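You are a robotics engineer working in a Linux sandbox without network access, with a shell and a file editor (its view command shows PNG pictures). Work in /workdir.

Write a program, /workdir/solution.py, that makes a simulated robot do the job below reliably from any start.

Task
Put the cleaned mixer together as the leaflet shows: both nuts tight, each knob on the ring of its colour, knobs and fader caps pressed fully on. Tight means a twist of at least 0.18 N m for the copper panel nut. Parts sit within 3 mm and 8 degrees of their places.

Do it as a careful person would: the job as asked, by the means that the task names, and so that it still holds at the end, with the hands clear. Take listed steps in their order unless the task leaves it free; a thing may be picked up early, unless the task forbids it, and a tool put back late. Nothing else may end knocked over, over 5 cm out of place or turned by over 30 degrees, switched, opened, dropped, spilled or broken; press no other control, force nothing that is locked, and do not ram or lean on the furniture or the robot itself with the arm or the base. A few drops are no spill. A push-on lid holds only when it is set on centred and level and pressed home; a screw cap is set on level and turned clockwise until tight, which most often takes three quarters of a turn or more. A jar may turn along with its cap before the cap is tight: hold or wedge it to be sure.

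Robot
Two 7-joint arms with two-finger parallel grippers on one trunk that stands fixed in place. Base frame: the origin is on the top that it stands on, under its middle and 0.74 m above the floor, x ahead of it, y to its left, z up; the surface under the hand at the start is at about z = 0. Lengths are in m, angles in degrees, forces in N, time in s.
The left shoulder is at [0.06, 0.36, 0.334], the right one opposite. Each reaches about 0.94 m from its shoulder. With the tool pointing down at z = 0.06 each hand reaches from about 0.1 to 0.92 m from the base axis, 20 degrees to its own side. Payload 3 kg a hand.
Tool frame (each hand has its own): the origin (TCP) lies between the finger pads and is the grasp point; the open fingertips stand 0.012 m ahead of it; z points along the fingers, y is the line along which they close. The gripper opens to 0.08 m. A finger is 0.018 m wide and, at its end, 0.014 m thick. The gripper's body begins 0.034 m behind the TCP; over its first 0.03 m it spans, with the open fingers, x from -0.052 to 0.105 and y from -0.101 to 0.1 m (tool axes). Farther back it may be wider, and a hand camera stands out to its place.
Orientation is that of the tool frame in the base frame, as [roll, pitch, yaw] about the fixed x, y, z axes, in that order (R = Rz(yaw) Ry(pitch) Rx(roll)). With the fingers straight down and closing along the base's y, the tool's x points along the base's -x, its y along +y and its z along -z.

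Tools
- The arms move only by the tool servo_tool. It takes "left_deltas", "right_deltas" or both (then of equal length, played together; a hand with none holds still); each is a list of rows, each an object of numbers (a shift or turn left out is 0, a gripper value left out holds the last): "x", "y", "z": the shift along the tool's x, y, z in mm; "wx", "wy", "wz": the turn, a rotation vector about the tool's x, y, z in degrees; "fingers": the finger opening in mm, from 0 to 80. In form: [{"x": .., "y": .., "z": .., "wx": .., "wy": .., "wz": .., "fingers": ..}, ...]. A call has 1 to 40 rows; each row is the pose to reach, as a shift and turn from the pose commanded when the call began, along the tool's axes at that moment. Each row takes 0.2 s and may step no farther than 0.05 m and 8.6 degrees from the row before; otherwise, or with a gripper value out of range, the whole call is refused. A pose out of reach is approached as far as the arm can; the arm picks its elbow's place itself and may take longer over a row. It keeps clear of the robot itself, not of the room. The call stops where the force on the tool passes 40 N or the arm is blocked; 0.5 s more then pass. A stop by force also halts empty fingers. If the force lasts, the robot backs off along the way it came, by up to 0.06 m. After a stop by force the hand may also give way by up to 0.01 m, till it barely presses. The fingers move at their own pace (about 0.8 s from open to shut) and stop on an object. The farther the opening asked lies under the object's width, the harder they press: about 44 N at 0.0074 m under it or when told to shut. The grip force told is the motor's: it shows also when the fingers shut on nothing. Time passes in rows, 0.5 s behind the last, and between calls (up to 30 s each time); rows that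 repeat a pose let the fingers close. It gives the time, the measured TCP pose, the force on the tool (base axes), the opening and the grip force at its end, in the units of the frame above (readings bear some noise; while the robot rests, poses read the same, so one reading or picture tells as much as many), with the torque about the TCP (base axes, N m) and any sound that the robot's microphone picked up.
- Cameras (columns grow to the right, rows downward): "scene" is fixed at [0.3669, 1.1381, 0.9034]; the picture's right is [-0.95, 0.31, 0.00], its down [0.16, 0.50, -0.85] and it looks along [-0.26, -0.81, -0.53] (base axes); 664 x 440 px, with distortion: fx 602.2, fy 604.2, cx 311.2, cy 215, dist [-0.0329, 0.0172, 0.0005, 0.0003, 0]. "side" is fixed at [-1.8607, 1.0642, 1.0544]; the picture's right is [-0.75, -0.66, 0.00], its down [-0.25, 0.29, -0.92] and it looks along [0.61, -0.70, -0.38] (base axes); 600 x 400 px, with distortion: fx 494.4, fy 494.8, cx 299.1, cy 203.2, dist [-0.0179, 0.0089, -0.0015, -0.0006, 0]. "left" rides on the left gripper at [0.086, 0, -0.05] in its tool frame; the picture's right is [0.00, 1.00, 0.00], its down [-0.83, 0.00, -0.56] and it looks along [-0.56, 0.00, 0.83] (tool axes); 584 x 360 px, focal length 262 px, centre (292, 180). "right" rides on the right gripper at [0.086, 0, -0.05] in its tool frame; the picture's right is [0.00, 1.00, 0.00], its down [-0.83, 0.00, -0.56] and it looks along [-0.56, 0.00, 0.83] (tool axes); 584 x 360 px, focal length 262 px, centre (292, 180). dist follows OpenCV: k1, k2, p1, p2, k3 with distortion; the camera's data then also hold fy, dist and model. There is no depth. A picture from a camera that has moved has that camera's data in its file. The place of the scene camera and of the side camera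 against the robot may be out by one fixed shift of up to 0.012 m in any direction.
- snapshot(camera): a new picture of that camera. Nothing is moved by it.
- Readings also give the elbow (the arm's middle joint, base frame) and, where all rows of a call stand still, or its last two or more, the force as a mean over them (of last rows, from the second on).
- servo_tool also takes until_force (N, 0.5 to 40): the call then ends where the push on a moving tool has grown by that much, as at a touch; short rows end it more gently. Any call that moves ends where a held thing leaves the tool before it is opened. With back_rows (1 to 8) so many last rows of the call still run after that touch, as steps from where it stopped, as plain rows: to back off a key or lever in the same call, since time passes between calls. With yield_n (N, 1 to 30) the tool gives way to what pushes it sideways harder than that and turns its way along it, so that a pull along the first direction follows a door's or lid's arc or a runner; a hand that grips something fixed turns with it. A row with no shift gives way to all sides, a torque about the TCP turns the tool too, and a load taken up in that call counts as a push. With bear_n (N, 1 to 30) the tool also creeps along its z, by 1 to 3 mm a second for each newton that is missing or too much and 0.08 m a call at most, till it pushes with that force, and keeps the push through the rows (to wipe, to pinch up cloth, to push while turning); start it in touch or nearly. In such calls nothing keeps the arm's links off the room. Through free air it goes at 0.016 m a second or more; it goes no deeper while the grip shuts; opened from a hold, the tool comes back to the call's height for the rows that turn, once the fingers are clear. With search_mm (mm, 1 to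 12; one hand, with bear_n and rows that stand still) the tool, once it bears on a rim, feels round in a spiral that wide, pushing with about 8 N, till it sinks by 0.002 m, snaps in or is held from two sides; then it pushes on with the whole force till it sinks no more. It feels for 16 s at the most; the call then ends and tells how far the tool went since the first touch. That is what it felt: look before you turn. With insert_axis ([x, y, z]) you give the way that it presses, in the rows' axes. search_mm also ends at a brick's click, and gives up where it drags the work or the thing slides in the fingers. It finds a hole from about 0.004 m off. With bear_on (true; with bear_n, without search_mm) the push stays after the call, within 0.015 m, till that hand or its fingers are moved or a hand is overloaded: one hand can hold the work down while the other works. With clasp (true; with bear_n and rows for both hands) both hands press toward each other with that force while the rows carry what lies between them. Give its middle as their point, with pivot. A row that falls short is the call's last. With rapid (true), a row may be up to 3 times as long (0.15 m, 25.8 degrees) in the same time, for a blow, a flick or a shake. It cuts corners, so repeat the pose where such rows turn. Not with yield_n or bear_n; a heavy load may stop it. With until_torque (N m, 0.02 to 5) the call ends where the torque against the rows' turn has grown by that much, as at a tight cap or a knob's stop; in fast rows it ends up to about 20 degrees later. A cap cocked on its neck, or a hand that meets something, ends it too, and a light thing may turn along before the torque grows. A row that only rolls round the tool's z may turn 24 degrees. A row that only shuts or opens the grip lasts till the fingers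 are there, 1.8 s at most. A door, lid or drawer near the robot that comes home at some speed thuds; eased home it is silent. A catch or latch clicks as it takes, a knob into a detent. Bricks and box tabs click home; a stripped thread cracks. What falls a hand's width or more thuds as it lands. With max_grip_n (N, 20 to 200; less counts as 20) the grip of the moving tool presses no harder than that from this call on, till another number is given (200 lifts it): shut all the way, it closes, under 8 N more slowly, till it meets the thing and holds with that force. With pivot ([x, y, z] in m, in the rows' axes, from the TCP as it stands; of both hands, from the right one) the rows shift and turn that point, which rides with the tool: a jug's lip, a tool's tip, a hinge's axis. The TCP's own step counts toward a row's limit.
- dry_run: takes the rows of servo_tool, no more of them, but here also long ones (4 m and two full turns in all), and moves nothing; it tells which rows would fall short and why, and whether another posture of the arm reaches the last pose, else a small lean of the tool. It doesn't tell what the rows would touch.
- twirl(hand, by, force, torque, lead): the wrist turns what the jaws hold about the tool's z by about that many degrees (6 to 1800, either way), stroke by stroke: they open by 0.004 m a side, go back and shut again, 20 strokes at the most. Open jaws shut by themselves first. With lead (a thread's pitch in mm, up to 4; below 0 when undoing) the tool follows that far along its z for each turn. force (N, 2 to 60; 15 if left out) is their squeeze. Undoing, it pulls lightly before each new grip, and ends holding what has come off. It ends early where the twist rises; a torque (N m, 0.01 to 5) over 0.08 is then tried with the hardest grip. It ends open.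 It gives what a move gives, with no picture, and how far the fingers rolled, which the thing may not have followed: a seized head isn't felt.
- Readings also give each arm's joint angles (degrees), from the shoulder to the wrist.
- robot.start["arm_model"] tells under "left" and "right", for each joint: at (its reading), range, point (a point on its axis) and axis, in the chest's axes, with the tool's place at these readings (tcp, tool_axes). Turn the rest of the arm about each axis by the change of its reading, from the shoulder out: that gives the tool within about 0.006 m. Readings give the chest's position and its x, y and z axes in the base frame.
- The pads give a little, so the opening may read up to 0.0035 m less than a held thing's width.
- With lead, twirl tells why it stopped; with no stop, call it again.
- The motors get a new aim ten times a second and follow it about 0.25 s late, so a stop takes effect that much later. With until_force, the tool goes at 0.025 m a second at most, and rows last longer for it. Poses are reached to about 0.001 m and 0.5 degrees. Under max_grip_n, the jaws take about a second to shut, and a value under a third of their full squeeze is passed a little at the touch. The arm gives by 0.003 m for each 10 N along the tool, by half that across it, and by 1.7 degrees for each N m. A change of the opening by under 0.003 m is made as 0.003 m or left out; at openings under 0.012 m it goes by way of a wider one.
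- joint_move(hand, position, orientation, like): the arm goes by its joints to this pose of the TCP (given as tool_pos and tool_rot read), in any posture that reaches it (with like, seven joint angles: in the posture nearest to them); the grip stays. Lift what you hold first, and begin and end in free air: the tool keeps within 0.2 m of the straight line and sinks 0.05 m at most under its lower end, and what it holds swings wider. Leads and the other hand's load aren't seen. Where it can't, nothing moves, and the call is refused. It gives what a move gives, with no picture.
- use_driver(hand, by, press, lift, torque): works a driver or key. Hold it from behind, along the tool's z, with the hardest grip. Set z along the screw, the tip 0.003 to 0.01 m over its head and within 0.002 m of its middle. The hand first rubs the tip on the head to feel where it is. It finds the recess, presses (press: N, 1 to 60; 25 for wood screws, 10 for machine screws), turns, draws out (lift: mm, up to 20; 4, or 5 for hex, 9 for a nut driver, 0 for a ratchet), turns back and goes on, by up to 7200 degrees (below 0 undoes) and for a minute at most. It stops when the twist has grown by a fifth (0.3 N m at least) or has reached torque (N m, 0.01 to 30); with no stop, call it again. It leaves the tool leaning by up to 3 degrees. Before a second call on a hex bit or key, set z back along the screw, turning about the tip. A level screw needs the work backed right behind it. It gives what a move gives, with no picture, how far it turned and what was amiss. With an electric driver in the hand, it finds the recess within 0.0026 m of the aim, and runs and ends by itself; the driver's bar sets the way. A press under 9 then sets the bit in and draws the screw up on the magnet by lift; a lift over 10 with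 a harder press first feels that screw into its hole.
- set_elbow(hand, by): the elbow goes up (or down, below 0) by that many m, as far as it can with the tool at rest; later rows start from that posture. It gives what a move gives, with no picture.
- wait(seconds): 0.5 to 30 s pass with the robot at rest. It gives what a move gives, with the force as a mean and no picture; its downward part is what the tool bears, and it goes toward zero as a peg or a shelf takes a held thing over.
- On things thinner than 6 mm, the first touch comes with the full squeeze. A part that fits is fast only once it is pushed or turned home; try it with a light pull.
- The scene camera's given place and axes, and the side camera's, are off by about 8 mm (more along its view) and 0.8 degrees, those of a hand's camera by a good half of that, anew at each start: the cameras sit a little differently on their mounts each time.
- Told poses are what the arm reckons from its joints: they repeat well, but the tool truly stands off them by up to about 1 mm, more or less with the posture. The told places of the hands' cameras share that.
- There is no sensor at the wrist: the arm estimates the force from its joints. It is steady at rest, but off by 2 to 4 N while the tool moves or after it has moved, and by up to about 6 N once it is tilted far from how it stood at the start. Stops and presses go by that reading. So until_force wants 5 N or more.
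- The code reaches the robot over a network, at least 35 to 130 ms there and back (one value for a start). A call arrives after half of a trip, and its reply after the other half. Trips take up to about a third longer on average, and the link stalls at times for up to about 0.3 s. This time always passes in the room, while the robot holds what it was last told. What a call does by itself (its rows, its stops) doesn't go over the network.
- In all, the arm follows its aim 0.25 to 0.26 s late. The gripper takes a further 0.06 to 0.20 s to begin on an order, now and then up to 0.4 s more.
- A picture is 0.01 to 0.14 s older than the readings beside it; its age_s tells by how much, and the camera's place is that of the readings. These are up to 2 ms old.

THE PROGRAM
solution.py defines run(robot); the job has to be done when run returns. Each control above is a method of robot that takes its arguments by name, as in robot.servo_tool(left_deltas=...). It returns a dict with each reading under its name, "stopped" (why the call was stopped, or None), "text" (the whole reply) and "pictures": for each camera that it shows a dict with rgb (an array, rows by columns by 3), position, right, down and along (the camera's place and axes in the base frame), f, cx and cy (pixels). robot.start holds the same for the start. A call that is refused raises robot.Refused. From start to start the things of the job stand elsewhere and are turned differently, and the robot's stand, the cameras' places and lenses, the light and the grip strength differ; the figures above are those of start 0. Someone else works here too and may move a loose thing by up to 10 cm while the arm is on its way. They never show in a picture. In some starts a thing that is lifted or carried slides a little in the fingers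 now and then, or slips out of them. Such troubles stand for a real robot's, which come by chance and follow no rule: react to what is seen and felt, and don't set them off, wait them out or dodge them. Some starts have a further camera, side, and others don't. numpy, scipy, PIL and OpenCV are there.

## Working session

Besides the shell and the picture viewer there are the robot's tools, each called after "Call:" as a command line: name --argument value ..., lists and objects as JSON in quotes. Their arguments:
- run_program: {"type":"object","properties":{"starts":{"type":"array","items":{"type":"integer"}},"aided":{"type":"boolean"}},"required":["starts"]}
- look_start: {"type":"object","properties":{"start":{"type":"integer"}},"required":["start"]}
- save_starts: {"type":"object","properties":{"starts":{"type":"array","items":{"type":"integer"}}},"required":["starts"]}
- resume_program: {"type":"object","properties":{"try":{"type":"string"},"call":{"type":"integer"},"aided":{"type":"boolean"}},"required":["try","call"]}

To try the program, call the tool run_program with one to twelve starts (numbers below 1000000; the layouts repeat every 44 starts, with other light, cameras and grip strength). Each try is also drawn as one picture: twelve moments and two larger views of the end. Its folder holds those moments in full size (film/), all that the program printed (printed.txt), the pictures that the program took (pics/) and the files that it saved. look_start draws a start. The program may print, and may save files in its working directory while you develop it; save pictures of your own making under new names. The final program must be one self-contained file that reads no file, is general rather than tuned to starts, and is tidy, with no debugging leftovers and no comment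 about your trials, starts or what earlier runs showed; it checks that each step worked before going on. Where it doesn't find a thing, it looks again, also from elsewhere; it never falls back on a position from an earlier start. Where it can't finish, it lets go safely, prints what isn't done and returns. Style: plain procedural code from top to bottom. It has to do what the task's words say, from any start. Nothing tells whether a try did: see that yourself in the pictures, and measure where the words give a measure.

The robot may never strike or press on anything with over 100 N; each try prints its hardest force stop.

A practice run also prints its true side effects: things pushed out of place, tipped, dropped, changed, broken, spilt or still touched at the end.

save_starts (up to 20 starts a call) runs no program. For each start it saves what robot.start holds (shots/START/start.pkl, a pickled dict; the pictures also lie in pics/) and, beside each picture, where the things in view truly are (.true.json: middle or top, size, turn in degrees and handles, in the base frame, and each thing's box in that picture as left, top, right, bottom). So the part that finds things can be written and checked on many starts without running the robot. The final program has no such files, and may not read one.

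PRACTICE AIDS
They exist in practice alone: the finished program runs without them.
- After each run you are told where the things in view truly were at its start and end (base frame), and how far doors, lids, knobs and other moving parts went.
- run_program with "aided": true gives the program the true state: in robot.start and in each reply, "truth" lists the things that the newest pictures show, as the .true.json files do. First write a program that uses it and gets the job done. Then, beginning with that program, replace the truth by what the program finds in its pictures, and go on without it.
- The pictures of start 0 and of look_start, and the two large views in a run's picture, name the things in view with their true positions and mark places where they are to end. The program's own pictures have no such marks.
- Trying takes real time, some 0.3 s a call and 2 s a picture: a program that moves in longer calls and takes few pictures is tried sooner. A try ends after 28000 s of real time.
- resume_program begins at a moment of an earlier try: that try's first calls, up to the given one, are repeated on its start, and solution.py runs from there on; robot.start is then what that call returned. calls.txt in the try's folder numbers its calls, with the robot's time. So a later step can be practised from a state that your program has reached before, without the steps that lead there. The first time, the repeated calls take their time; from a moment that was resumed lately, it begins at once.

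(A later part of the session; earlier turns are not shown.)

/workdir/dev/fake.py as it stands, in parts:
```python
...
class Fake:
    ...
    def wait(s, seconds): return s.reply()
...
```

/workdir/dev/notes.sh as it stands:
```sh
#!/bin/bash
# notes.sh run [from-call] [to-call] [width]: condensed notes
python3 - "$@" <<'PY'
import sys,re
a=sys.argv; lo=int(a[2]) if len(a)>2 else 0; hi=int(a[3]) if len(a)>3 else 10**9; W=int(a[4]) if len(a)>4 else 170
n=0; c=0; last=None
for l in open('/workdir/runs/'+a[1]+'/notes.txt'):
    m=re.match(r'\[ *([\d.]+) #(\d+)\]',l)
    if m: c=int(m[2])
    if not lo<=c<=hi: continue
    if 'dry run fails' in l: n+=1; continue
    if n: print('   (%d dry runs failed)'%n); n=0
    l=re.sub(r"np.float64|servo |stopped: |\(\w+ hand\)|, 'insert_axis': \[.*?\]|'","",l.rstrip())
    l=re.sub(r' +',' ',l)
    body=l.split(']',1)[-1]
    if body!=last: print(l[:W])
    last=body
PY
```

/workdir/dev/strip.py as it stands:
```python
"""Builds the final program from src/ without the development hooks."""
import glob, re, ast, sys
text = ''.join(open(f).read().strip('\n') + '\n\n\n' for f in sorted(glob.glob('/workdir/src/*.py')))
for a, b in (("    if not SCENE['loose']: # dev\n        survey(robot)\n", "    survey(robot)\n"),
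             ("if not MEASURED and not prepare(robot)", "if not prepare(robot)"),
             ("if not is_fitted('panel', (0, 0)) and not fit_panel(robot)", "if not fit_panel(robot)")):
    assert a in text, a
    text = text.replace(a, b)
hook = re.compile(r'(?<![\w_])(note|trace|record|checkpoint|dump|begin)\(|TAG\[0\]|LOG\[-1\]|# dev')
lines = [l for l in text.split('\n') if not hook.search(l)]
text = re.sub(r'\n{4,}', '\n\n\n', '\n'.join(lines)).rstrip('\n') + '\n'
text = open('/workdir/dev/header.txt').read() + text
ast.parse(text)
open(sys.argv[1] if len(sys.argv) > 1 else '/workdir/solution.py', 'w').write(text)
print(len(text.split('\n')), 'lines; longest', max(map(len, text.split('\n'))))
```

```bash
cd /workdir && cat > solution.py <<'E'
def run(robot):
    print([l for l in robot.start['text'].splitlines() if 'stop' in l or 'heard' in l])
    r = robot.wait(seconds=0.5)
    print([l for l in r['text'].splitlines() if 'stop' in l or 'heard' in l])
E
```

```text
(no output)
```

Call:
resume_program --try "055_start31" --call 295

```text
start 31: the program ran to its end; ended at 605 s after 1 calls; force stops 2, the hardest at 40 N; side effects: none; picture: runs/058_start31/film.png
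truly, at the start (base frame, m): channel card middle [0.42, -0.17, 0.031], turned -90.0 degrees; channel card middle [0.42, -0.245, 0.031], turned 90.0 degrees; channel card middle [0.462, -0.412, 0.029], turned -61.0 degrees; mixer panel middle [0.41, 0.26, 0.04], turned -90.0 degrees; copper panel nut middle [0.232, 0.096, 0.019], turned 134.0 degrees; copper panel nut middle [0.229, 0.24, 0.019], turned -145.0 degrees; blue knob middle [0.225, -0.304, 0.021], turned -123.0 degrees; white knob middle [0.165, 0.119, 0.009], turned 124.0 degrees; fader cap middle [0.199, -0.223, 0.007], turned 112.0 degrees; blue knob middle [0.18, -0.004, 0.009], turned 70.0 degrees; white knob middle [0.174, 0.249, 0.009], turned 89.0 degrees; fader cap middle [0.22, -0.167, 0.02], turned 0.0 degrees; blue knob middle [0.303, -0.08, 0.021], turned -141.0 degrees; white knob middle [0.232, 0.151, 0.021], turned -79.0 degrees; fader cap middle [0.262, -0.38, 0.02], turned 86.0 degrees; mixer leaflet middle [0.644, 0.044, 0.133], turned -90.0 degrees
truly, at the end (base frame, m): channel card middle [0.416, 0.056, 0.049], turned -91.0 degrees; channel card middle [0.415, 0.0, 0.049], turned -91.0 degrees; channel card middle [0.414, -0.055, 0.049], turned -91.0 degrees; mixer panel middle [0.416, 0.001, 0.068], turned -91.0 degrees; copper panel nut middle [0.48, -0.091, 0.062], turned 71.0 degrees; copper panel nut middle [0.482, 0.091, 0.062], turned -123.0 degrees; blue knob middle [0.225, -0.304, 0.021], turned -123.0 degrees; white knob middle [0.165, 0.119, 0.009], turned 124.0 degrees; fader cap middle [0.199, -0.223, 0.007], turned 69.0 degrees; blue knob middle [0.18, -0.004, 0.009], turned 70.0 degrees; fader cap middle [0.22, -0.167, 0.02], turned 0.0 degrees; blue knob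 middle [0.303, -0.08, 0.021], turned -141.0 degrees; white knob middle [0.232, 0.151, 0.021], turned -79.0 degrees; fader cap middle [0.262, -0.38, 0.02], turned 86.0 degrees; brown job board middle [0.365, 0.0, 0.012], turned -90.0 degrees; mixer case middle [0.415, 0.0, 0.037], turned -91.0 degrees
[]
['stops so far: 2, the hardest at 40 N']
```

Call:
resume_program --try "055_start30" --call 349

```text
start 30: the program ran to its end; ended at 723 s after 1 calls; force stops 0; side effects: none; picture: runs/059_start30/film.png
truly, at the start (base frame, m): channel card middle [0.395, -0.155, 0.031], turned 101.0 degrees; channel card middle [0.42, -0.245, 0.031], turned 90.0 degrees; channel card middle [0.376, -0.404, 0.031], turned -41.0 degrees; mixer panel middle [0.41, 0.26, 0.04], turned -90.0 degrees; copper panel nut middle [0.29, 0.254, 0.019], turned 93.0 degrees; copper panel nut middle [0.186, 0.052, 0.007], turned 85.0 degrees; blue knob middle [0.22, -0.306, 0.021], turned 91.0 degrees; fader cap middle [0.256, -0.111, 0.02], turned 165.0 degrees; blue knob middle [0.255, -0.328, 0.021], turned -108.0 degrees; white knob middle [0.218, -0.201, 0.021], turned 122.0 degrees; fader cap middle [0.3, -0.091, 0.02], turned 112.0 degrees; fader cap middle [0.194, -0.045, 0.007], turned -138.0 degrees; mixer leaflet middle [0.639, -0.001, 0.133], turned -90.0 degrees; mixer case middle [0.415, 0.0, 0.037], turned -90.0 degrees; brown job board middle [0.365, 0.0, 0.012], turned -90.0 degrees
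truly, at the end (base frame, m): channel card middle [0.417, 0.055, 0.049], turned -91.0 degrees; channel card middle [0.416, 0.0, 0.049], turned -91.0 degrees; channel card middle [0.414, -0.055, 0.049], turned -91.0 degrees; mixer panel middle [0.416, -0.001, 0.068], turned -91.0 degrees; copper panel nut middle [0.484, 0.089, 0.062], turned 36.0 degrees; copper panel nut middle [0.48, -0.093, 0.062], turned 99.0 degrees; blue knob middle [0.22, -0.306, 0.021], turned 91.0 degrees; fader cap middle [0.256, -0.111, 0.02], turned 165.0 degrees; blue knob middle [0.255, -0.328, 0.021], turned -108.0 degrees; white knob middle [0.218, -0.201, 0.021], turned 122.0 degrees; fader cap middle [0.3, -0.091, 0.02], turned 112.0 degrees; blue knob middle [0.243, 0.063, 0.021], turned -56.0 degrees; white knob middle [0.302, 0.049, 0.021], turned 104.0 degrees; fader cap middle [0.194, -0.045, 0.007], turned -138.0 degrees; brown job board middle [0.365, 0.0, 0.012], turned -90.0 degrees; mixer case middle [0.416, 0.0, 0.037], turned -91.0 degrees
[]
[]
```

Call:
resume_program --try "055_start31" --call 145

```text
start 31: the program ran to its end; ended at 243 s after 1 calls; force stops 1, the hardest at 40 N; side effects: none; picture: runs/060_start31/film.png
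truly, at the start (base frame, m): channel card middle [0.42, -0.17, 0.031], turned -90.0 degrees; channel card middle [0.42, -0.245, 0.031], turned 90.0 degrees; channel card middle [0.462, -0.412, 0.029], turned -61.0 degrees; mixer panel middle [0.41, 0.26, 0.04], turned -90.0 degrees; copper panel nut middle [0.232, 0.096, 0.019], turned 134.0 degrees; copper panel nut middle [0.229, 0.24, 0.019], turned -145.0 degrees; blue knob middle [0.225, -0.304, 0.021], turned -123.0 degrees; white knob middle [0.165, 0.119, 0.009], turned 124.0 degrees; fader cap middle [0.199, -0.223, 0.007], turned 112.0 degrees; blue knob middle [0.18, -0.004, 0.009], turned 70.0 degrees; white knob middle [0.174, 0.249, 0.009], turned 89.0 degrees; fader cap middle [0.22, -0.167, 0.02], turned 0.0 degrees; blue knob middle [0.303, -0.08, 0.021], turned -141.0 degrees; white knob middle [0.232, 0.151, 0.021], turned -79.0 degrees; fader cap middle [0.262, -0.38, 0.02], turned 86.0 degrees; mixer leaflet middle [0.644, 0.044, 0.133], turned -90.0 degrees
truly, at the end (base frame, m): channel card middle [0.414, 0.055, 0.049], turned -90.0 degrees; channel card middle [0.414, 0.0, 0.049], turned -90.0 degrees; channel card middle [0.413, -0.055, 0.049], turned -90.0 degrees; mixer panel middle [0.415, 0.0, 0.068], turned -90.0 degrees; copper panel nut middle [0.232, 0.096, 0.019], turned 134.0 degrees; copper panel nut middle [0.229, 0.24, 0.019], turned -145.0 degrees; blue knob middle [0.225, -0.304, 0.021], turned -123.0 degrees; white knob middle [0.165, 0.119, 0.009], turned 124.0 degrees; fader cap middle [0.199, -0.223, 0.007], turned 69.0 degrees; fader cap middle [0.22, -0.167, 0.02], turned 0.0 degrees; blue knob middle [0.303, -0.08, 0.021], turned -141.0 degrees; fader cap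 middle [0.262, -0.38, 0.02], turned 86.0 degrees; brown job board middle [0.365, 0.0, 0.012], turned -90.0 degrees; mixer case middle [0.414, 0.0, 0.037], turned -90.0 degrees
[]
['stops so far: 1, the hardest at 40 N']
```

Call:
resume_program --try "055_start30" --call 568

```text
start 30: the program ran to its end; ended at 1218 s after 1 calls; force stops 1, the hardest at 55 N; side effects: none; picture: runs/061_start30/film.png
truly, at the start (base frame, m): channel card middle [0.395, -0.155, 0.031], turned 101.0 degrees; channel card middle [0.42, -0.245, 0.031], turned 90.0 degrees; channel card middle [0.376, -0.404, 0.031], turned -41.0 degrees; mixer panel middle [0.41, 0.26, 0.04], turned -90.0 degrees; copper panel nut middle [0.29, 0.254, 0.019], turned 93.0 degrees; copper panel nut middle [0.186, 0.052, 0.007], turned 85.0 degrees; blue knob middle [0.22, -0.306, 0.021], turned 91.0 degrees; fader cap middle [0.256, -0.111, 0.02], turned 165.0 degrees; blue knob middle [0.255, -0.328, 0.021], turned -108.0 degrees; white knob middle [0.218, -0.201, 0.021], turned 122.0 degrees; fader cap middle [0.3, -0.091, 0.02], turned 112.0 degrees; fader cap middle [0.194, -0.045, 0.007], turned -138.0 degrees; mixer leaflet middle [0.639, -0.001, 0.133], turned -90.0 degrees; mixer case middle [0.415, 0.0, 0.037], turned -90.0 degrees; brown job board middle [0.365, 0.0, 0.012], turned -90.0 degrees
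truly, at the end (base frame, m): mixer panel middle [0.416, -0.001, 0.068], turned -91.0 degrees; copper panel nut middle [0.484, 0.089, 0.062], turned 36.0 degrees; fader cap middle [0.194, -0.045, 0.007], turned -138.0 degrees; brown job board middle [0.365, 0.0, 0.012], turned -90.0 degrees; mixer case middle [0.416, -0.001, 0.037], turned -91.0 degrees; work shorts middle [0.228, -0.82, 0.003], its own corners (two of the hem, then the upper outer ends) [[-0.01, -0.503, 0.006], [-0.009, -1.137, 0.006], [0.47, -1.018, 0.007], [0.469, -0.625, 0.011]], the middle of its top edge [0.47, -0.82, 0.002], 100% lying open; mixer leaflet middle [0.639, -0.001, 0.133], turned -90.0 degrees
truly, parts that move: door lever turns from 0 (shut) to 40 (open) degrees: -0 at the start, -0 to -0 on the way, -0 at the end
[]
['stops so far: 1, the hardest at 55 N']
```

```bash
cd /workdir && grep -h "its limit" runs/0[345]*/notes.txt | cut -c1-330 | tail -20; grep -l "its limit" runs/0[345]*/notes.txt; sed -n '155,190p;230,262p' runs/055_start31/calls.txt | awk '{d=$2-p;p=$2; printf "%s:%.1f ",$1,d}'
```

```text
[ 953.7 #431]   servo ['left'] 5 {'bear_n': 28} stopped: row 2 (left hand): the force on the tool passed its limit at 40 N (the readings are from after the stop) pos [375.2 -54.4  71.7] F [-1.5, 2.0, 0.9] M [0.15, -0.34, -0.01] w 0.0216 27.8
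[ 867.2 #364]   servo ['right'] 5 {'bear_n': 28} stopped: row 5 (right hand): the force on the tool passed its limit at 43 N (the readings are from after the stop) pos [421.7  55.6  69.3] F [-1.5, 0.8, 0.2] M [-0.06, -0.06, 0.0] w 0.0151 32.5
[ 750.4 #320]   servo ['right'] 2 {} stopped: row 2 (right hand): the force on the tool passed its limit at 154 N (the readings are from after the stop) pos [ 369.3 -232.7   27.6] F [-0.1, 10.2, -2.3] M [-0.69, -0.01, 0.12] w 0.0156 33.8
[ 751.0 #321]   servo ['right'] 3 {} stopped: row 1 (right hand): the force on the tool passed its limit at 121 N (the readings are from after the stop) pos [ 369.  -234.4   28.2] F [0.6, 1.9, -2.3] M [-0.12, 0.28, 0.16] w 0.0156 33.7
[1196.0 #511]   servo ['left'] 5 {'bear_n': 28} stopped: row 5 (left hand): the force on the tool passed its limit at 46 N (the readings are from after the stop) pos [375.6  55.4  71.2] F [-1.2, -0.4, 1.4] M [0.22, -0.01, -0.02] w 0.0215 30.9
[ 672.3 #354]   servo ['right'] 5 {'bear_n': 28} stopped: row 4 (right hand): the force on the tool passed its limit at 40 N (the readings are from after the stop) pos [453.4 -53.9  69. ] F [-0.5, -1.2, 1.0] M [0.16, 0.02, 0.04] w 0.0151 30.6
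[1086.3 #490]   servo ['left'] 2 {} stopped: row 1 (left hand): the force on the tool passed its limit at 40 N (the readings are from after the stop) pos [ 245.3 -305.8   26.6] F [-1.1, -0.5, 0.5] M [0.42, -0.04, 0.18] w 0.0137 27.2
runs/032_start8/notes.txt
runs/033_start50/notes.txt
runs/033_start58/notes.txt
runs/037_start108/notes.txt
runs/041_start102/notes.txt
runs/041_start73/notes.txt
155:287.3 156:1.1 157:1.1 158:2.2 159:3.1 160:1.7 161:1.0 162:2.2 163:1.4 164:1.2 165:1.0 166:1.0 167:11.8 168:1.0 169:1.0 170:12.3 171:1.0 172:1.0 173:12.2 174:1.0 175:1.0 176:11.8 177:1.0 178:1.0 179:13.3 180:1.0 181:1.0 182:12.6 183:1.0 184:1.0 185:6.2 186:1.6 187:1.0 188:0.8 189:0.8 190:0.8 230:56.0 231:1.1 232:1.0 233:2.2 234:2.7 235:1.0 236:2.2 237:1.8 238:1.6 239:1.0 240:1.0 241:12.3 242:1.0 243:1.0 244:12.7 245:1.1 246:1.0 247:12.7 248:1.0 249:1.0 250:11.8 251:1.0 252:1.0 253:11.8 254:1.0 255:1.0 256:12.5 257:1.0 258:6.4 259:1.6 260:1.0 261:0.8 262:0.8 
```

Call:
resume_program --try "055_start31" --call 108

```text
start 31: the program ran to its end; ended at 182 s after 1 calls; force stops 1, the hardest at 40 N; side effects: none; picture: runs/062_start31/film.png
truly, at the start (base frame, m): channel card middle [0.42, -0.17, 0.031], turned -90.0 degrees; channel card middle [0.42, -0.245, 0.031], turned 90.0 degrees; channel card middle [0.462, -0.412, 0.029], turned -61.0 degrees; mixer panel middle [0.41, 0.26, 0.04], turned -90.0 degrees; copper panel nut middle [0.232, 0.096, 0.019], turned 134.0 degrees; copper panel nut middle [0.229, 0.24, 0.019], turned -145.0 degrees; blue knob middle [0.225, -0.304, 0.021], turned -123.0 degrees; white knob middle [0.165, 0.119, 0.009], turned 124.0 degrees; fader cap middle [0.199, -0.223, 0.007], turned 112.0 degrees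; blue knob middle [0.18, -0.004, 0.009], turned 70.0 degrees; white knob middle [0.174, 0.249, 0.009], turned 89.0 degrees; fader cap middle [0.22, -0.167, 0.02], turned 0.0 degrees; blue knob middle [0.303, -0.08, 0.021], turned -141.0 degrees; white knob middle [0.232, 0.151, 0.021], turned -79.0 degrees; fader cap middle [0.262, -0.38, 0.02], turned 86.0 degrees; mixer leaflet middle [0.644, 0.044, 0.133], turned -90.0 degrees
truly, at the end (base frame, m): channel card middle [0.414, 0.055, 0.049], turned -90.0 degrees; channel card middle [0.413, 0.0, 0.049], turned -90.0 degrees; channel card middle [0.413, -0.055, 0.049], turned -90.0 degrees; mixer panel middle [0.41, 0.26, 0.04], turned -90.0 degrees; copper panel nut middle [0.232, 0.096, 0.019], turned 134.0 degrees; copper panel nut middle [0.229, 0.24, 0.019], turned -145.0 degrees; blue knob middle [0.225, -0.304, 0.021], turned -123.0 degrees; white knob middle [0.165, 0.119, 0.009], turned 124.0 degrees; fader cap middle [0.199, -0.223, 0.007], turned 69.0 degrees; fader cap middle [0.22, -0.167, 0.02], turned 0.0 degrees; blue knob middle [0.303, -0.08, 0.021], turned -141.0 degrees; fader cap middle [0.262, -0.38, 0.02], turned 86.0 degrees; mixer case middle [0.414, 0.0, 0.037], turned -90.0 degrees; brown job board middle [0.365, 0.0, 0.012], turned -90.0 degrees; mixer leaflet middle [0.644, 0.044, 0.133], turned -90.0 degrees
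[]
['stops so far: 1, the hardest at 40 N']
```

Call:
resume_program --try "055_start31" --call 166

```text
start 31: the program ran to its end; ended at 305 s after 1 calls; force stops 0; side effects: none; picture: runs/063_start31/film.png
truly, at the start (base frame, m): channel card middle [0.42, -0.17, 0.031], turned -90.0 degrees; channel card middle [0.42, -0.245, 0.031], turned 90.0 degrees; channel card middle [0.462, -0.412, 0.029], turned -61.0 degrees; mixer panel middle [0.41, 0.26, 0.04], turned -90.0 degrees; copper panel nut middle [0.232, 0.096, 0.019], turned 134.0 degrees; copper panel nut middle [0.229, 0.24, 0.019], turned -145.0 degrees; blue knob middle [0.225, -0.304, 0.021], turned -123.0 degrees; white knob middle [0.165, 0.119, 0.009], turned 124.0 degrees; fader cap middle [0.199, -0.223, 0.007], turned 112.0 degrees; blue knob middle [0.18, -0.004, 0.009], turned 70.0 degrees; white knob middle [0.174, 0.249, 0.009], turned 89.0 degrees; fader cap middle [0.22, -0.167, 0.02], turned 0.0 degrees; blue knob middle [0.303, -0.08, 0.021], turned -141.0 degrees; white knob middle [0.232, 0.151, 0.021], turned -79.0 degrees; fader cap middle [0.262, -0.38, 0.02], turned 86.0 degrees; mixer leaflet middle [0.644, 0.044, 0.133], turned -90.0 degrees
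truly, at the end (base frame, m): channel card middle [0.414, 0.054, 0.049], turned -90.0 degrees; channel card middle [0.414, 0.0, 0.049], turned -90.0 degrees; channel card middle [0.413, -0.055, 0.049], turned -90.0 degrees; mixer panel middle [0.415, 0.0, 0.068], turned -90.0 degrees; copper panel nut middle [0.48, -0.091, 0.067], turned 15.0 degrees; copper panel nut middle [0.229, 0.24, 0.019], turned -145.0 degrees; blue knob middle [0.225, -0.304, 0.021], turned -123.0 degrees; white knob middle [0.165, 0.119, 0.009], turned 124.0 degrees; fader cap middle [0.199, -0.223, 0.007], turned 69.0 degrees; fader cap middle [0.22, -0.167, 0.02], turned 0.0 degrees; blue knob middle [0.303, -0.08, 0.021], turned -141.0 degrees; fader cap middle [0.262, -0.38, 0.02], turned 86.0 degrees; mixer case middle [0.414, 0.0, 0.037], turned -90.0 degrees; brown job board middle [0.365, 0.0, 0.012], turned -90.0 degrees; mixer leaflet middle [0.644, 0.044, 0.133], turned -90.0 degrees
['stops so far: 1, the hardest at 40 N']
['stops so far: 1, the hardest at 40 N']
```

Call:
resume_program --try "055_start30" --call 415

```text
start 30: the program ran to its end; ended at 882 s after 1 calls; force stops 0; side effects: none; picture: runs/064_start30/film.png
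truly, at the start (base frame, m): channel card middle [0.395, -0.155, 0.031], turned 101.0 degrees; channel card middle [0.42, -0.245, 0.031], turned 90.0 degrees; channel card middle [0.376, -0.404, 0.031], turned -41.0 degrees; mixer panel middle [0.41, 0.26, 0.04], turned -90.0 degrees; copper panel nut middle [0.29, 0.254, 0.019], turned 93.0 degrees; copper panel nut middle [0.186, 0.052, 0.007], turned 85.0 degrees; blue knob middle [0.22, -0.306, 0.021], turned 91.0 degrees; fader cap middle [0.256, -0.111, 0.02], turned 165.0 degrees; blue knob middle [0.255, -0.328, 0.021], turned -108.0 degrees; white knob middle [0.218, -0.201, 0.021], turned 122.0 degrees; fader cap middle [0.3, -0.091, 0.02], turned 112.0 degrees; fader cap middle [0.194, -0.045, 0.007], turned -138.0 degrees; mixer leaflet middle [0.639, -0.001, 0.133], turned -90.0 degrees; mixer case middle [0.415, 0.0, 0.037], turned -90.0 degrees; brown job board middle [0.365, 0.0, 0.012], turned -90.0 degrees
truly, at the end (base frame, m): mixer panel middle [0.416, -0.001, 0.068], turned -91.0 degrees; copper panel nut middle [0.484, 0.089, 0.062], turned 36.0 degrees; blue knob middle [0.22, -0.306, 0.021], turned 91.0 degrees; blue knob middle [0.375, -0.143, 0.02], turned 8.0 degrees; white knob middle [0.218, -0.201, 0.021], turned 122.0 degrees; fader cap middle [0.194, -0.045, 0.007], turned -138.0 degrees; brown job board middle [0.365, 0.0, 0.012], turned -90.0 degrees; mixer case middle [0.416, 0.0, 0.037], turned -91.0 degrees; mixer leaflet middle [0.639, -0.001, 0.133], turned -90.0 degrees; work shorts middle [0.228, -0.82, 0.003], its own corners (two of the hem, then the upper outer ends) [[-0.01, -0.503, 0.006], [-0.009, -1.137, 0.006], [0.47, -1.018, 0.007], [0.469, -0.625, 0.011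]], the middle of its top edge [0.47, -0.82, 0.002], 100% lying open
truly, parts that move: door lever turns from 0 (shut) to 40 (open) degrees: -0 at the start, -0 to -0 on the way, -0 at the end
[]
[]
```

Call:
resume_program --try "055_start31" --call 88

```text
start 31: the program ran to its end; ended at 153 s after 1 calls; force stops 0; side effects: none; picture: runs/065_start31/film.png
truly, at the start (base frame, m): channel card middle [0.42, -0.17, 0.031], turned -90.0 degrees; channel card middle [0.42, -0.245, 0.031], turned 90.0 degrees; channel card middle [0.462, -0.412, 0.029], turned -61.0 degrees; mixer panel middle [0.41, 0.26, 0.04], turned -90.0 degrees; copper panel nut middle [0.232, 0.096, 0.019], turned 134.0 degrees; copper panel nut middle [0.229, 0.24, 0.019], turned -145.0 degrees; blue knob middle [0.225, -0.304, 0.021], turned -123.0 degrees; white knob middle [0.165, 0.119, 0.009], turned 124.0 degrees; fader cap middle [0.199, -0.223, 0.007], turned 112.0 degrees; blue knob middle [0.18, -0.004, 0.009], turned 70.0 degrees; white knob middle [0.174, 0.249, 0.009], turned 89.0 degrees; fader cap middle [0.22, -0.167, 0.02], turned 0.0 degrees; blue knob middle [0.303, -0.08, 0.021], turned -141.0 degrees; white knob middle [0.232, 0.151, 0.021], turned -79.0 degrees; fader cap middle [0.262, -0.38, 0.02], turned 86.0 degrees; mixer leaflet middle [0.644, 0.044, 0.133], turned -90.0 degrees
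truly, at the end (base frame, m): channel card middle [0.415, 0.055, 0.049], turned -90.0 degrees; channel card middle [0.415, 0.0, 0.049], turned -90.0 degrees; channel card middle [0.462, -0.412, 0.029], turned -61.0 degrees; mixer panel middle [0.41, 0.26, 0.04], turned -90.0 degrees; copper panel nut middle [0.232, 0.096, 0.019], turned 134.0 degrees; copper panel nut middle [0.229, 0.24, 0.019], turned -145.0 degrees; blue knob middle [0.225, -0.304, 0.021], turned -123.0 degrees; white knob middle [0.165, 0.119, 0.009], turned 124.0 degrees; fader cap middle [0.199, -0.223, 0.007], turned 71.0 degrees; fader cap middle [0.22, -0.167, 0.02], turned 0.0 degrees; blue knob middle [0.303, -0.08, 0.021], turned -141.0 degrees; fader cap middle [0.262, -0.38, 0.02], turned 86.0 degrees; mixer case middle [0.415, 0.0, 0.037], turned -90.0 degrees; brown job board middle [0.365, 0.0, 0.012], turned -90.0 degrees
[]
[]
```

Call:
resume_program --try "055_start31" --call 104

```text
start 31: the program ran to its end; ended at 177 s after 1 calls; force stops 0; side effects: mx card2 is still touched; picture: runs/066_start31/film.png
truly, at the start (base frame, m): channel card middle [0.42, -0.17, 0.031], turned -90.0 degrees; channel card middle [0.42, -0.245, 0.031], turned 90.0 degrees; channel card middle [0.462, -0.412, 0.029], turned -61.0 degrees; mixer panel middle [0.41, 0.26, 0.04], turned -90.0 degrees; copper panel nut middle [0.232, 0.096, 0.019], turned 134.0 degrees; copper panel nut middle [0.229, 0.24, 0.019], turned -145.0 degrees; blue knob middle [0.225, -0.304, 0.021], turned -123.0 degrees; white knob middle [0.165, 0.119, 0.009], turned 124.0 degrees; fader cap middle [0.199, -0.223, 0.007], turned 112.0 degrees; blue knob middle [0.18, -0.004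, 0.009], turned 70.0 degrees; white knob middle [0.174, 0.249, 0.009], turned 89.0 degrees; fader cap middle [0.22, -0.167, 0.02], turned 0.0 degrees; blue knob middle [0.303, -0.08, 0.021], turned -141.0 degrees; white knob middle [0.232, 0.151, 0.021], turned -79.0 degrees; fader cap middle [0.262, -0.38, 0.02], turned 86.0 degrees; mixer leaflet middle [0.644, 0.044, 0.133], turned -90.0 degrees
truly, at the end (base frame, m): channel card middle [0.415, 0.055, 0.049], turned -90.0 degrees; channel card middle [0.415, 0.0, 0.049], turned -90.0 degrees; channel card middle [0.416, -0.055, 0.051], turned -90.0 degrees; mixer panel middle [0.41, 0.26, 0.039], turned -90.0 degrees; copper panel nut middle [0.232, 0.096, 0.019], turned 134.0 degrees; copper panel nut middle [0.229, 0.24, 0.019], turned -145.0 degrees; blue knob middle [0.225, -0.304, 0.021], turned -123.0 degrees; white knob middle [0.165, 0.119, 0.009], turned 124.0 degrees; fader cap middle [0.199, -0.223, 0.007], turned 71.0 degrees; fader cap middle [0.22, -0.167, 0.019], turned 0.0 degrees; blue knob middle [0.303, -0.08, 0.021], turned -141.0 degrees; mixer case middle [0.415, 0.0, 0.037], turned -90.0 degrees; brown job board middle [0.365, 0.0, 0.012], turned -90.0 degrees; mixer leaflet middle [0.644, 0.044, 0.133], turned -90.0 degrees
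[]
[]
```

Call:
resume_program --try "055_start30" --call 497

```text
start 30: the program ran to its end; ended at 1055 s after 1 calls; force stops 0; side effects: none; picture: runs/067_start30/film.png
truly, at the start (base frame, m): channel card middle [0.395, -0.155, 0.031], turned 101.0 degrees; channel card middle [0.42, -0.245, 0.031], turned 90.0 degrees; channel card middle [0.376, -0.404, 0.031], turned -41.0 degrees; mixer panel middle [0.41, 0.26, 0.04], turned -90.0 degrees; copper panel nut middle [0.29, 0.254, 0.019], turned 93.0 degrees; copper panel nut middle [0.186, 0.052, 0.007], turned 85.0 degrees; blue knob middle [0.22, -0.306, 0.021], turned 91.0 degrees; fader cap middle [0.256, -0.111, 0.02], turned 165.0 degrees; blue knob middle [0.255, -0.328, 0.021], turned -108.0 degrees; white knob middle [0.218, -0.201, 0.021], turned 122.0 degrees; fader cap middle [0.3, -0.091, 0.02], turned 112.0 degrees; fader cap middle [0.194, -0.045, 0.007], turned -138.0 degrees; mixer leaflet middle [0.639, -0.001, 0.133], turned -90.0 degrees; mixer case middle [0.415, 0.0, 0.037], turned -90.0 degrees; brown job board middle [0.365, 0.0, 0.012], turned -90.0 degrees
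truly, at the end (base frame, m): mixer panel middle [0.423, 0.01, 0.068], turned -92.0 degrees; copper panel nut middle [0.491, 0.099, 0.062], turned 35.0 degrees; copper panel nut middle [0.486, -0.083, 0.062], turned 99.0 degrees; blue knob middle [0.272, -0.287, 0.021], turned 100.0 degrees; white knob middle [0.165, 0.253, 0.009], turned 165.0 degrees; fader cap middle [0.256, -0.111, 0.02], turned 165.0 degrees; blue knob middle [0.37, -0.145, 0.02], turned 13.0 degrees; white knob middle [0.218, -0.201, 0.021], turned 122.0 degrees; fader cap middle [0.3, -0.091, 0.02], turned 112.0 degrees; blue knob middle [0.459, -0.046, 0.065], turned -69.0 degrees; fader cap middle [0.194, -0.045, 0.007], turned -138.0 degrees; brown job board middle [0.365, 0.0, 0.012], turned -90.0 degrees; door lever middle [0.664, 0.762, 0.281], turned to -0.0 degrees (shut 0.0, open 40.0); mixer case middle [0.423, 0.01, 0.037], turned -92.0 degrees
truly, parts that move: door lever turns from 0 (shut) to 40 (open) degrees: -0 at the start, -0 to -0 on the way, -0 at the end
[]
[]
```

```bash
cd /workdir && python3 dev/strip.py >/dev/null; grep -l "at 154 N" runs/0*/notes.txt; r=$(basename $(dirname $(grep -l "at 154 N" runs/0*/notes.txt))); dev/notes.sh $r 306 324 230; r=$(basename $(dirname $(grep -l "245.3 -305.8" runs/0*/notes.txt))); echo $r; dev/notes.sh $r 478 494 230; diff <(sed -n '/^def small_grasps/,/^def effort/p;/^def pick_up/,/^def carry/p;/^def grip/,/^def rise/p' runs/033_start50/solution.py) <(cat src/*.py | sed -n '/^def small_grasps/,/^def effort/p;/^def pick_up/,/^def carry/p;/^def grip/,/^def rise/p')
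```

```text
runs/033_start58/notes.txt
[ 720.2 #309] joint_move {hand: left, position: [0.36, 0.62, 0.28]} None pos [360.1 620.3 279.8] F [-1.3, 0.1, -0.2] M [0.06, -0.08, -0.21] w 0.0296 q [-40.3, -22.5, -0.6, 150.4, -0.4, 52.0, -20.7]
[ 722.6 #310] joint_move {hand: right, position: [0.36, -0.62, 0.28]} None pos [ 360.1 -619.9 280.1] F [0.5, 1.0, -0.8] M [-0.25, 0.0, -0.04] w 0.028 q [-40.2, -22.6, -0.6, 150.5, -0.7, 52.0, -20.6]
[ 722.6 #311] grasp blue right (370 -244 28.8 yaw 90 pitch -28) move cost 145 open 28
[ 727.0 #313] agreement 0.74
[ 727.0 #313] inspect blue (369.7 -238.3 20.3 | yaw -180.0 tilt 90.0)
[ 727.0 #314] grasp blue right (370 -232 28.5 yaw 90 pitch 52) move cost 148 open 28
[ 736.9 #316] agreement 0.87
[ 736.9 #316] inspect blue (369.9 -240.0 21.0 | yaw -14.4 tilt 180.0)
[ 736.9 #317] grasp blue right (370 -234 28.5 yaw 90 pitch 52) move cost 248 open 28
[ 750.4 #320] [right] 2 {} row 2 : the force on the tool passed its limit at 154 N (the readings are from after the stop) pos [ 369.3 -232.7 27.6] F [-0.1, 10.2, -2.3] M [-0.69, -0.01, 0.12] w 0.0156 33.8
[ 750.4 #320] gripped 15.6 for 15.8 33.8 off [-0.64 1.43 -0.88]
[ 751.0 #321] [right] 3 {} row 1 : the force on the tool passed its limit at 121 N (the readings are from after the stop) pos [ 369. -234.4 28.2] F [0.6, 1.9, -2.3] M [-0.12, 0.28, 0.16] w 0.0156 33.7
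[ 751.0 #322] set down blue (400 -277 28.8 yaw 90 pitch -28) cost 128
041_start73
[1050.1 #478] [left] 5 {bear_n: 20} None pos [376. 1.2 72.2] F [-6.4, 3.1, 19.8] M [0.43, 0.0, 0.06] w 0.0137 27.0
[1051.7 #479] [left] 5 {bear_n: 28} None pos [376. 1.5 71.1] F [-7.1, 3.9, 27.3] M [0.58, 0.0, 0.06] w 0.0137 26.9
[1051.7 #479] text: heard: snap
[1051.7 #479] pressed to -0.4 [heard: snap]
[1054.8 #481] CHECKPOINT step10
[1063.5 #482] joint_move {hand: right, position: [0.36, -0.62, 0.28]} None pos [ 359.8 -620.3 279.7] F [0.8, 0.6, 2.6] M [-0.08, -0.06, 0.02] w 0.0306 q [17.3, -39.4, -55.9, 148.0, -36.5, 62.3, 7.6]
[1063.5 #483] grasp cap left (245 -307 27.0 yaw 173 pitch 0) straight cost 7 open 25
[1070.7 #486] agreement 0.83
[1070.7 #486] inspect cap (245.2 -306.0 19.5 | yaw -6.9 tilt 0.0)
[1070.7 #487] grasp cap left (245 -306 27.0 yaw 173 pitch 0) straight cost 7 open 25
[1086.3 #490] [left] 2 {} row 1 : the force on the tool passed its limit at 40 N (the readings are from after the stop) pos [ 245.3 -305.8 26.6] F [-1.1, -0.5, 0.5] M [0.42, -0.04, 0.18] w 0.0137 27.2
[1086.3 #490] gripped 13.7 for 13.0 27.2 off [ 0.11 0.17 -0.4 ]
[1094.8 #494] mixer (415.5 2.1 30.2 | yaw -0.2 tilt 0.4) 1.0
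[1094.8 #494] in hand cap [-0. 0. 1.19] 1.0
17c17
<         for pitch, flat in [(pitch, False) for pitch in PITCHES if skew < 35] + [(pitch, True) for pitch in FLAT_PITCHES]:
---
>         for pitch, flat in [(p, False) for p in PITCHES if skew < 35] + [(p, True) for p in FLAT_PITCHES]:
23c23,24
<                 cost = 4 * (11 - play) + (0.5 * width / MM if straight else 100 + later + 0.3 * abs(pitch) + 1.5 * skew + 0.75 * shift ** 2)
---
>                 detour = 100 + later + 0.3 * abs(pitch) + 1.5 * skew + 0.75 * shift ** 2
>                 cost = 4 * (11 - play) + (0.5 * width / MM if straight else detour)
27,28c28,29
<                 grasps.append({'cost': cost, 'tool': T, 'held': inv(T) @ gripped, 'width': width - MM, 'opening': span + play * MM,
<                                'lift': lift, 'straight': straight})
---
>                 grasps.append({'cost': cost, 'tool': T, 'held': inv(T) @ gripped, 'width': width - MM,
>                                'opening': span + play * MM, 'lift': lift, 'straight': straight})
```

```bash
cd /workdir && ls runs | sed -n '/033_/,/036_/p' | tr '\n' ' '; cat src/60_travel.py | grep -v "^\s*note("; diff <(sed -n '/^FINGER/,/^def travel/p' runs/033_start58/solution.py) <(cat src/*.py | sed -n '/^FINGER/,/^def travel/p') | head -60
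```

```text
033_start44 033_start46 033_start49 033_start50 033_start52 033_start57 033_start58 033_start61 033_start62 033_start63 033_start67 033_start69 034_start58 035_start58 036_start45 

# ------------------------------------------------------------------ getting about

def lattice(x, y, z, step):
    """Points that fill three ranges in mm."""
    axes = [np.linspace(low, high, int(np.ceil((high - low) / step)) + 1) for low, high in (x, y, z)]
    return np.stack(np.meshgrid(*axes), -1).reshape(-1, 3) * MM


PALM = np.vstack([lattice((-22, 22), (-102, 102), (-34, -34), 8), lattice((-52, -52), (-17, 17), (-82, -45), 10),
                  lattice((-44, -28), (-17, 17), (-45, -45), 10), lattice((30, 100), (-14, 14), (-49, -49), 10),
                  lattice((112, 112), (-14, 14), (-68, -68), 10)] +
                 [lattice((x, x), (-102, 102), (z, z), 12)
                  for x, z in ((-28, -60), (28, -60), (-33, -100), (33, -100))])
NECK = np.vstack([lattice((x, x), (-104, 104), (-150, -60), 11) for x in (-37, 37)] +
                 [lattice((x, x), (-30, 30), (-170, -100), 10) for x in (-54, 54)])
FINGER = np.vstack([lattice((-9, 9), (0, 14), (12, 12), 4.7), lattice((-9, 9), (0, 14), (0, 0), 7),
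                    lattice((-10, 10), (5, 19), (-10, -10), 7), lattice((-11, 11), (12, 26), (-20, -20), 7)])
BALL = 0.075 * unit([p for p in lattice((-6, 6), (-6, 6), (-6, 0), 1) if np.abs(p).max() > 5.5 * MM])
RELAXED = [-41, -23, 0, 150, 0, 52, -21]        # joint angles of a parked arm
TUCKED = [20, -38, -58, 148, -36, 62, 8]        # the same, with its shoulder turned out of the other arm's way


def hull(width, kind=None, held=None):
    """Points on the hand, and on the thing that it holds, in the tool's frame."""
    finger = FINGER + (0, width / 2, 0)
    return np.vstack([PALM, NECK, finger, finger * (1, -1, 1)] + ([apply(held, p) for p in BODY[kind]] if kind else []))


def wrist_points(hand, T):
    """The middles of the last joint and of the wrist, and how far the wrist is from the shoulder."""
    shoulder, back = np.array([0.06, 0.36 * SIDE[hand], 0.334]), apply(T, (0, 0, -0.207))
    wrist = back + 0.088 * unit(np.cross(T[:3, 2], np.cross(shoulder - back, T[:3, 2])))
    return back, wrist, norm(wrist - shoulder)


def clearance(hand, T, points, heights):
    """How far the points on the hand, and the arm's last links, are above the height map."""
    back, wrist, _ = wrist_points(hand, T)
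    axle = 0.75 * np.cross(T[:3, 2], wrist - back)
    links = [middle + BALL for middle in (back, wrist, wrist + axle, wrist - axle)]
    return headroom(heights, np.vstack([apply(T, points)] + links))


def strain(hand, T):
    """How awkward the pose is for the arm: 0 for easy, 1 and more for hopeless."""
    (back, _, stretch), column = wrist_points(hand, T), from_columns(apply(T, PALM)).min()
    return max(0, (0.27 - stretch) / 0.08, (stretch - 0.66) / 0.05, (0.115 - column) / 0.022, (0.16 - back[0]) / 0.055,
               (abs(wrist_at(hand, T) + 45) - 120) / 35)


def kept_out(hand, T):
    """The pose pushed away from both arms' columns, to where the tool can turn as it likes."""
    for column, least in ((OTHER[hand], 0.24), (hand, 0.33)):
        out = from_shoulder(column, T[:3, 3])
        T = pose((*(unit(out) * max(0, least - norm(out))), 0)) @ T
    return T


def route(hand, start, goal, points, heights, margin=0.014):
    """Poses from above the start to above the goal that pass round the columns and over everything else."""
    keys = [start]
    if np.greater(gap(start, goal), (0.08, 20)).any():
        keys += [kept_out(hand, T) for T in path(hand, kept_out(hand, start), [kept_out(hand, goal)], 0.035)]
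        keys.insert(1, kept_out(hand, start))
    poses = [start]
    for key in keys[1:] + [goal]:
        if np.greater(gap(poses[-1], key), (2 * MM, 1)).any() or key is goal:
            poses += path(hand, poses[-1], [key], 0.035)
    levels = np.array([T[2, 3] + margin - clearance(hand, T, points, heights) for T in poses])
    levels = [max(levels[max(0, k - 2):k + 3].max(), T[2, 3]) for k, T in enumerate(poses)]
    return [raised(T, z - T[2, 3]) for T, z in zip(poses, levels)]


def skyline(without=None):
    """The height map for travel: generous, and above any loose part that has not been seen."""
    return np.maximum(relief(0.014, [without]), 0.04)


def back_away(robot, hand):
    """Frees a hand that stopped short: upwards, away from a column that is near, or else upright and forwards."""
    out = min((from_shoulder(h, tool(hand)[:3, 3]) for h in HANDS), key=norm)
    stuck = rise(robot, hand, 0.03)
    if norm(out) < 0.28:
        stuck = move(robot, {hand: pose((*(0.06 * unit(out)), 0.01)) @ tool(hand)}, 0.005, until_force=10)
    if stuck:
        upright = downward(tool(hand)[:3, 3] + (0.03, 0, 0.02), lean_and_roll(tool(hand))[1])
        move(robot, {hand: upright}, 0.005, until_force=10)


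def park_pose(hand):
    return downward((0.36, 0.62 * SIDE[hand], 0.28), 20 * SIDE[hand])


def is_parked(hand):
    return gap(tool(hand), park_pose(hand))[0] < 0.08


def off_posture(hand, joints):
    return np.abs(np.subtract(NOW[hand + '_joint angles'], joints)).max() > 30


def unwind(robot, hand, joints):
    """Takes the arm by its joints to its parking place, in that posture."""
    goal = park_pose(hand)
    angles = Rotation.from_matrix(goal[:3, :3]).as_euler('xyz', degrees=True)
    try:
        NOW.update(robot.joint_move(hand=hand, position=goal[:3, 3].tolist(), orientation=angles.tolist(), like=joints))
    except robot.Refused:
        pass


def park(robot, hand):
    """Takes the hand out of the way; tells whether it got there."""
    for attempt in range(4):
        if is_parked(hand):
            break
        poses = route(hand, tool(hand), park_pose(hand), hull(opening(hand)), skyline())
        if move(robot, {hand: raised(poses[0], 0.02)}, 0.025) or move(robot, {hand: poses[1:]}, 0.045):
            back_away(robot, hand)
            if attempt and not rise(robot, hand, max(0, 0.2 - tool(hand)[2, 3])):
                unwind(robot, hand, RELAXED)
        elif off_posture(hand, RELAXED):
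            unwind(robot, hand, RELAXED)
    return is_parked(hand)


def make_way(robot, hand, goals):
    """Gets the other arm out of this hand's way to the goals; tells whether it is."""
    other = OTHER[hand]
    if not park(robot, other):
        return False
    if min(norm(from_shoulder(other, T[:3, 3])) for T in goals) < 0.25 and off_posture(other, TUCKED):
        unwind(robot, other, TUCKED)
    if is_parked(hand) and off_posture(hand, RELAXED):
        unwind(robot, hand, RELAXED)
    return True


def travel(robot, hand, goal, thing=None, held=None, fingers=None):
    """Takes the hand to the goal, or straight above it; returns why it stopped short, or None."""
    if not make_way(robot, hand, [goal]):
        return 'the other arm is in the way'
    kind = thing and thing['kind']
    margin = {'panel': 0.04, 'card': 0.022}.get(kind, 0.014)        # a long thing may tip in the fingers on the way
    poses = route(hand, tool(hand), goal, hull(max(opening(hand), fingers or 0), kind, held), skyline(thing), margin)
    stop = poses[0][2, 3] > tool(hand)[2, 3] + 8 * MM and move(robot, {hand: poses[0]}, 0.025)
    stop = stop or move(robot, {hand: poses[1:]}, 0.04, fingers)
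    if stop: note('travel stopped', hand, short(stop), show(tool(hand)), 'goal', show(goal))
    if stop:
        back_away(robot, hand)
    return stop or None


def can_follow(robot, hand, stops):
    """Whether the arm can go from stop to stop, coming down to each from above and rising from it again."""
    if not make_way(robot, hand, stops):
        return False
    poses, start, heights = [], tool(hand), skyline()
    for stop in stops:
        way = route(hand, start, raised(stop, 0.06), hull(0.04), heights)
        poses += way[:-1:int(np.ceil(len(way) / (40 // len(stops) - 4)))] + [way[-1]]
        poses += [raised(stop, height) for height in (0.03, 0, 0.075)]
        start = poses[-1]
    try:
        reply = robot.dry_run(**{hand + '_deltas': rows_for(hand, poses)})
    except robot.Refused:
        return False
    if 'every row' not in reply['text']: note('  dry run fails', hand, [show(T) for T in stops], extra_text(reply)[:150])
    return 'every row' in reply['text']
2a3
> BALL = 0.075 * unit([p for p in lattice((-6, 6), (-6, 6), (-6, 0), 1) if np.abs(p).max() > 5.5 * MM])
5d5
< BALL = 0.072 * unit([p for p in lattice((-3, 3), (-3, 3), (-3, 0), 1) if np.abs(p).max() > 2.5 * MM])
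11c11
<     return np.vstack([PALM, finger, finger * (1, -1, 1)] + ([apply(held, p) for p in BODY[kind]] if kind else []))
---
>     return np.vstack([PALM, NECK, finger, finger * (1, -1, 1)] + ([apply(held, p) for p in BODY[kind]] if kind else []))
21a22
>     """How far the points on the hand, and the arm's last links, are above the height map."""
23c24,26
<     return headroom(heights, np.vstack([apply(T, points), back + BALL, wrist + BALL]))
---
>     axle = 0.75 * np.cross(T[:3, 2], wrist - back)
>     links = [middle + BALL for middle in (back, wrist, wrist + axle, wrist - axle)]
>     return headroom(heights, np.vstack([apply(T, points)] + links))
28,29c31
<     (back, _, stretch), hand_points = wrist_points(hand, T), apply(T, PALM)
<     column = min(norm(from_shoulder(h, hand_points.T).T).min() for h in HANDS)
---
>     (back, _, stretch), column = wrist_points(hand, T), from_columns(apply(T, PALM)).min()
63c65
<     """Frees a hand that has stopped short: upwards, outwards from a column that is near, or else upright and forwards."""
---
>     """Frees a hand that stopped short: upwards, away from a column that is near, or else upright and forwards."""
```

```bash
cd /workdir && python3 dev/strip.py; python3 dev/lint.py solution.py; awk 'length>120' solution.py | wc -l; diff old/final_055.py solution.py; cp solution.py old/final_068.py; md5sum solution.py
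```

```text
1960 lines; longest 120
unused globals []
0
363,365c363,366
<     profiles = (sample(view['light'], at[:, None] + across[:, None] * offsets[:, None]) * colours[:, None]).sum(2)
<     offset, height = strongest_edge(profiles, offsets, reach)
<     return points, at + across * offset[:, None], across, height > 5
---
>     strips = sample(view['light'], at[:, None] + across[:, None] * offsets[:, None])
>     offset, height = strongest_edge((strips * colours[:, None]).sum(2), offsets, reach)
>     needed = np.clip(0.45 * np.sqrt(strips.max((1, 2))), model.get('faintest', 5), 5)
>     return points, at + across * offset[:, None], across, height > needed
502a504
>     'faintest': 1.5,    # in shade its edges show little contrast
1617c1619
<     for _ in range(8):
---
>     for _ in range(12):
866a1621cc56371f52a2d9fbdae4c433  solution.py
```

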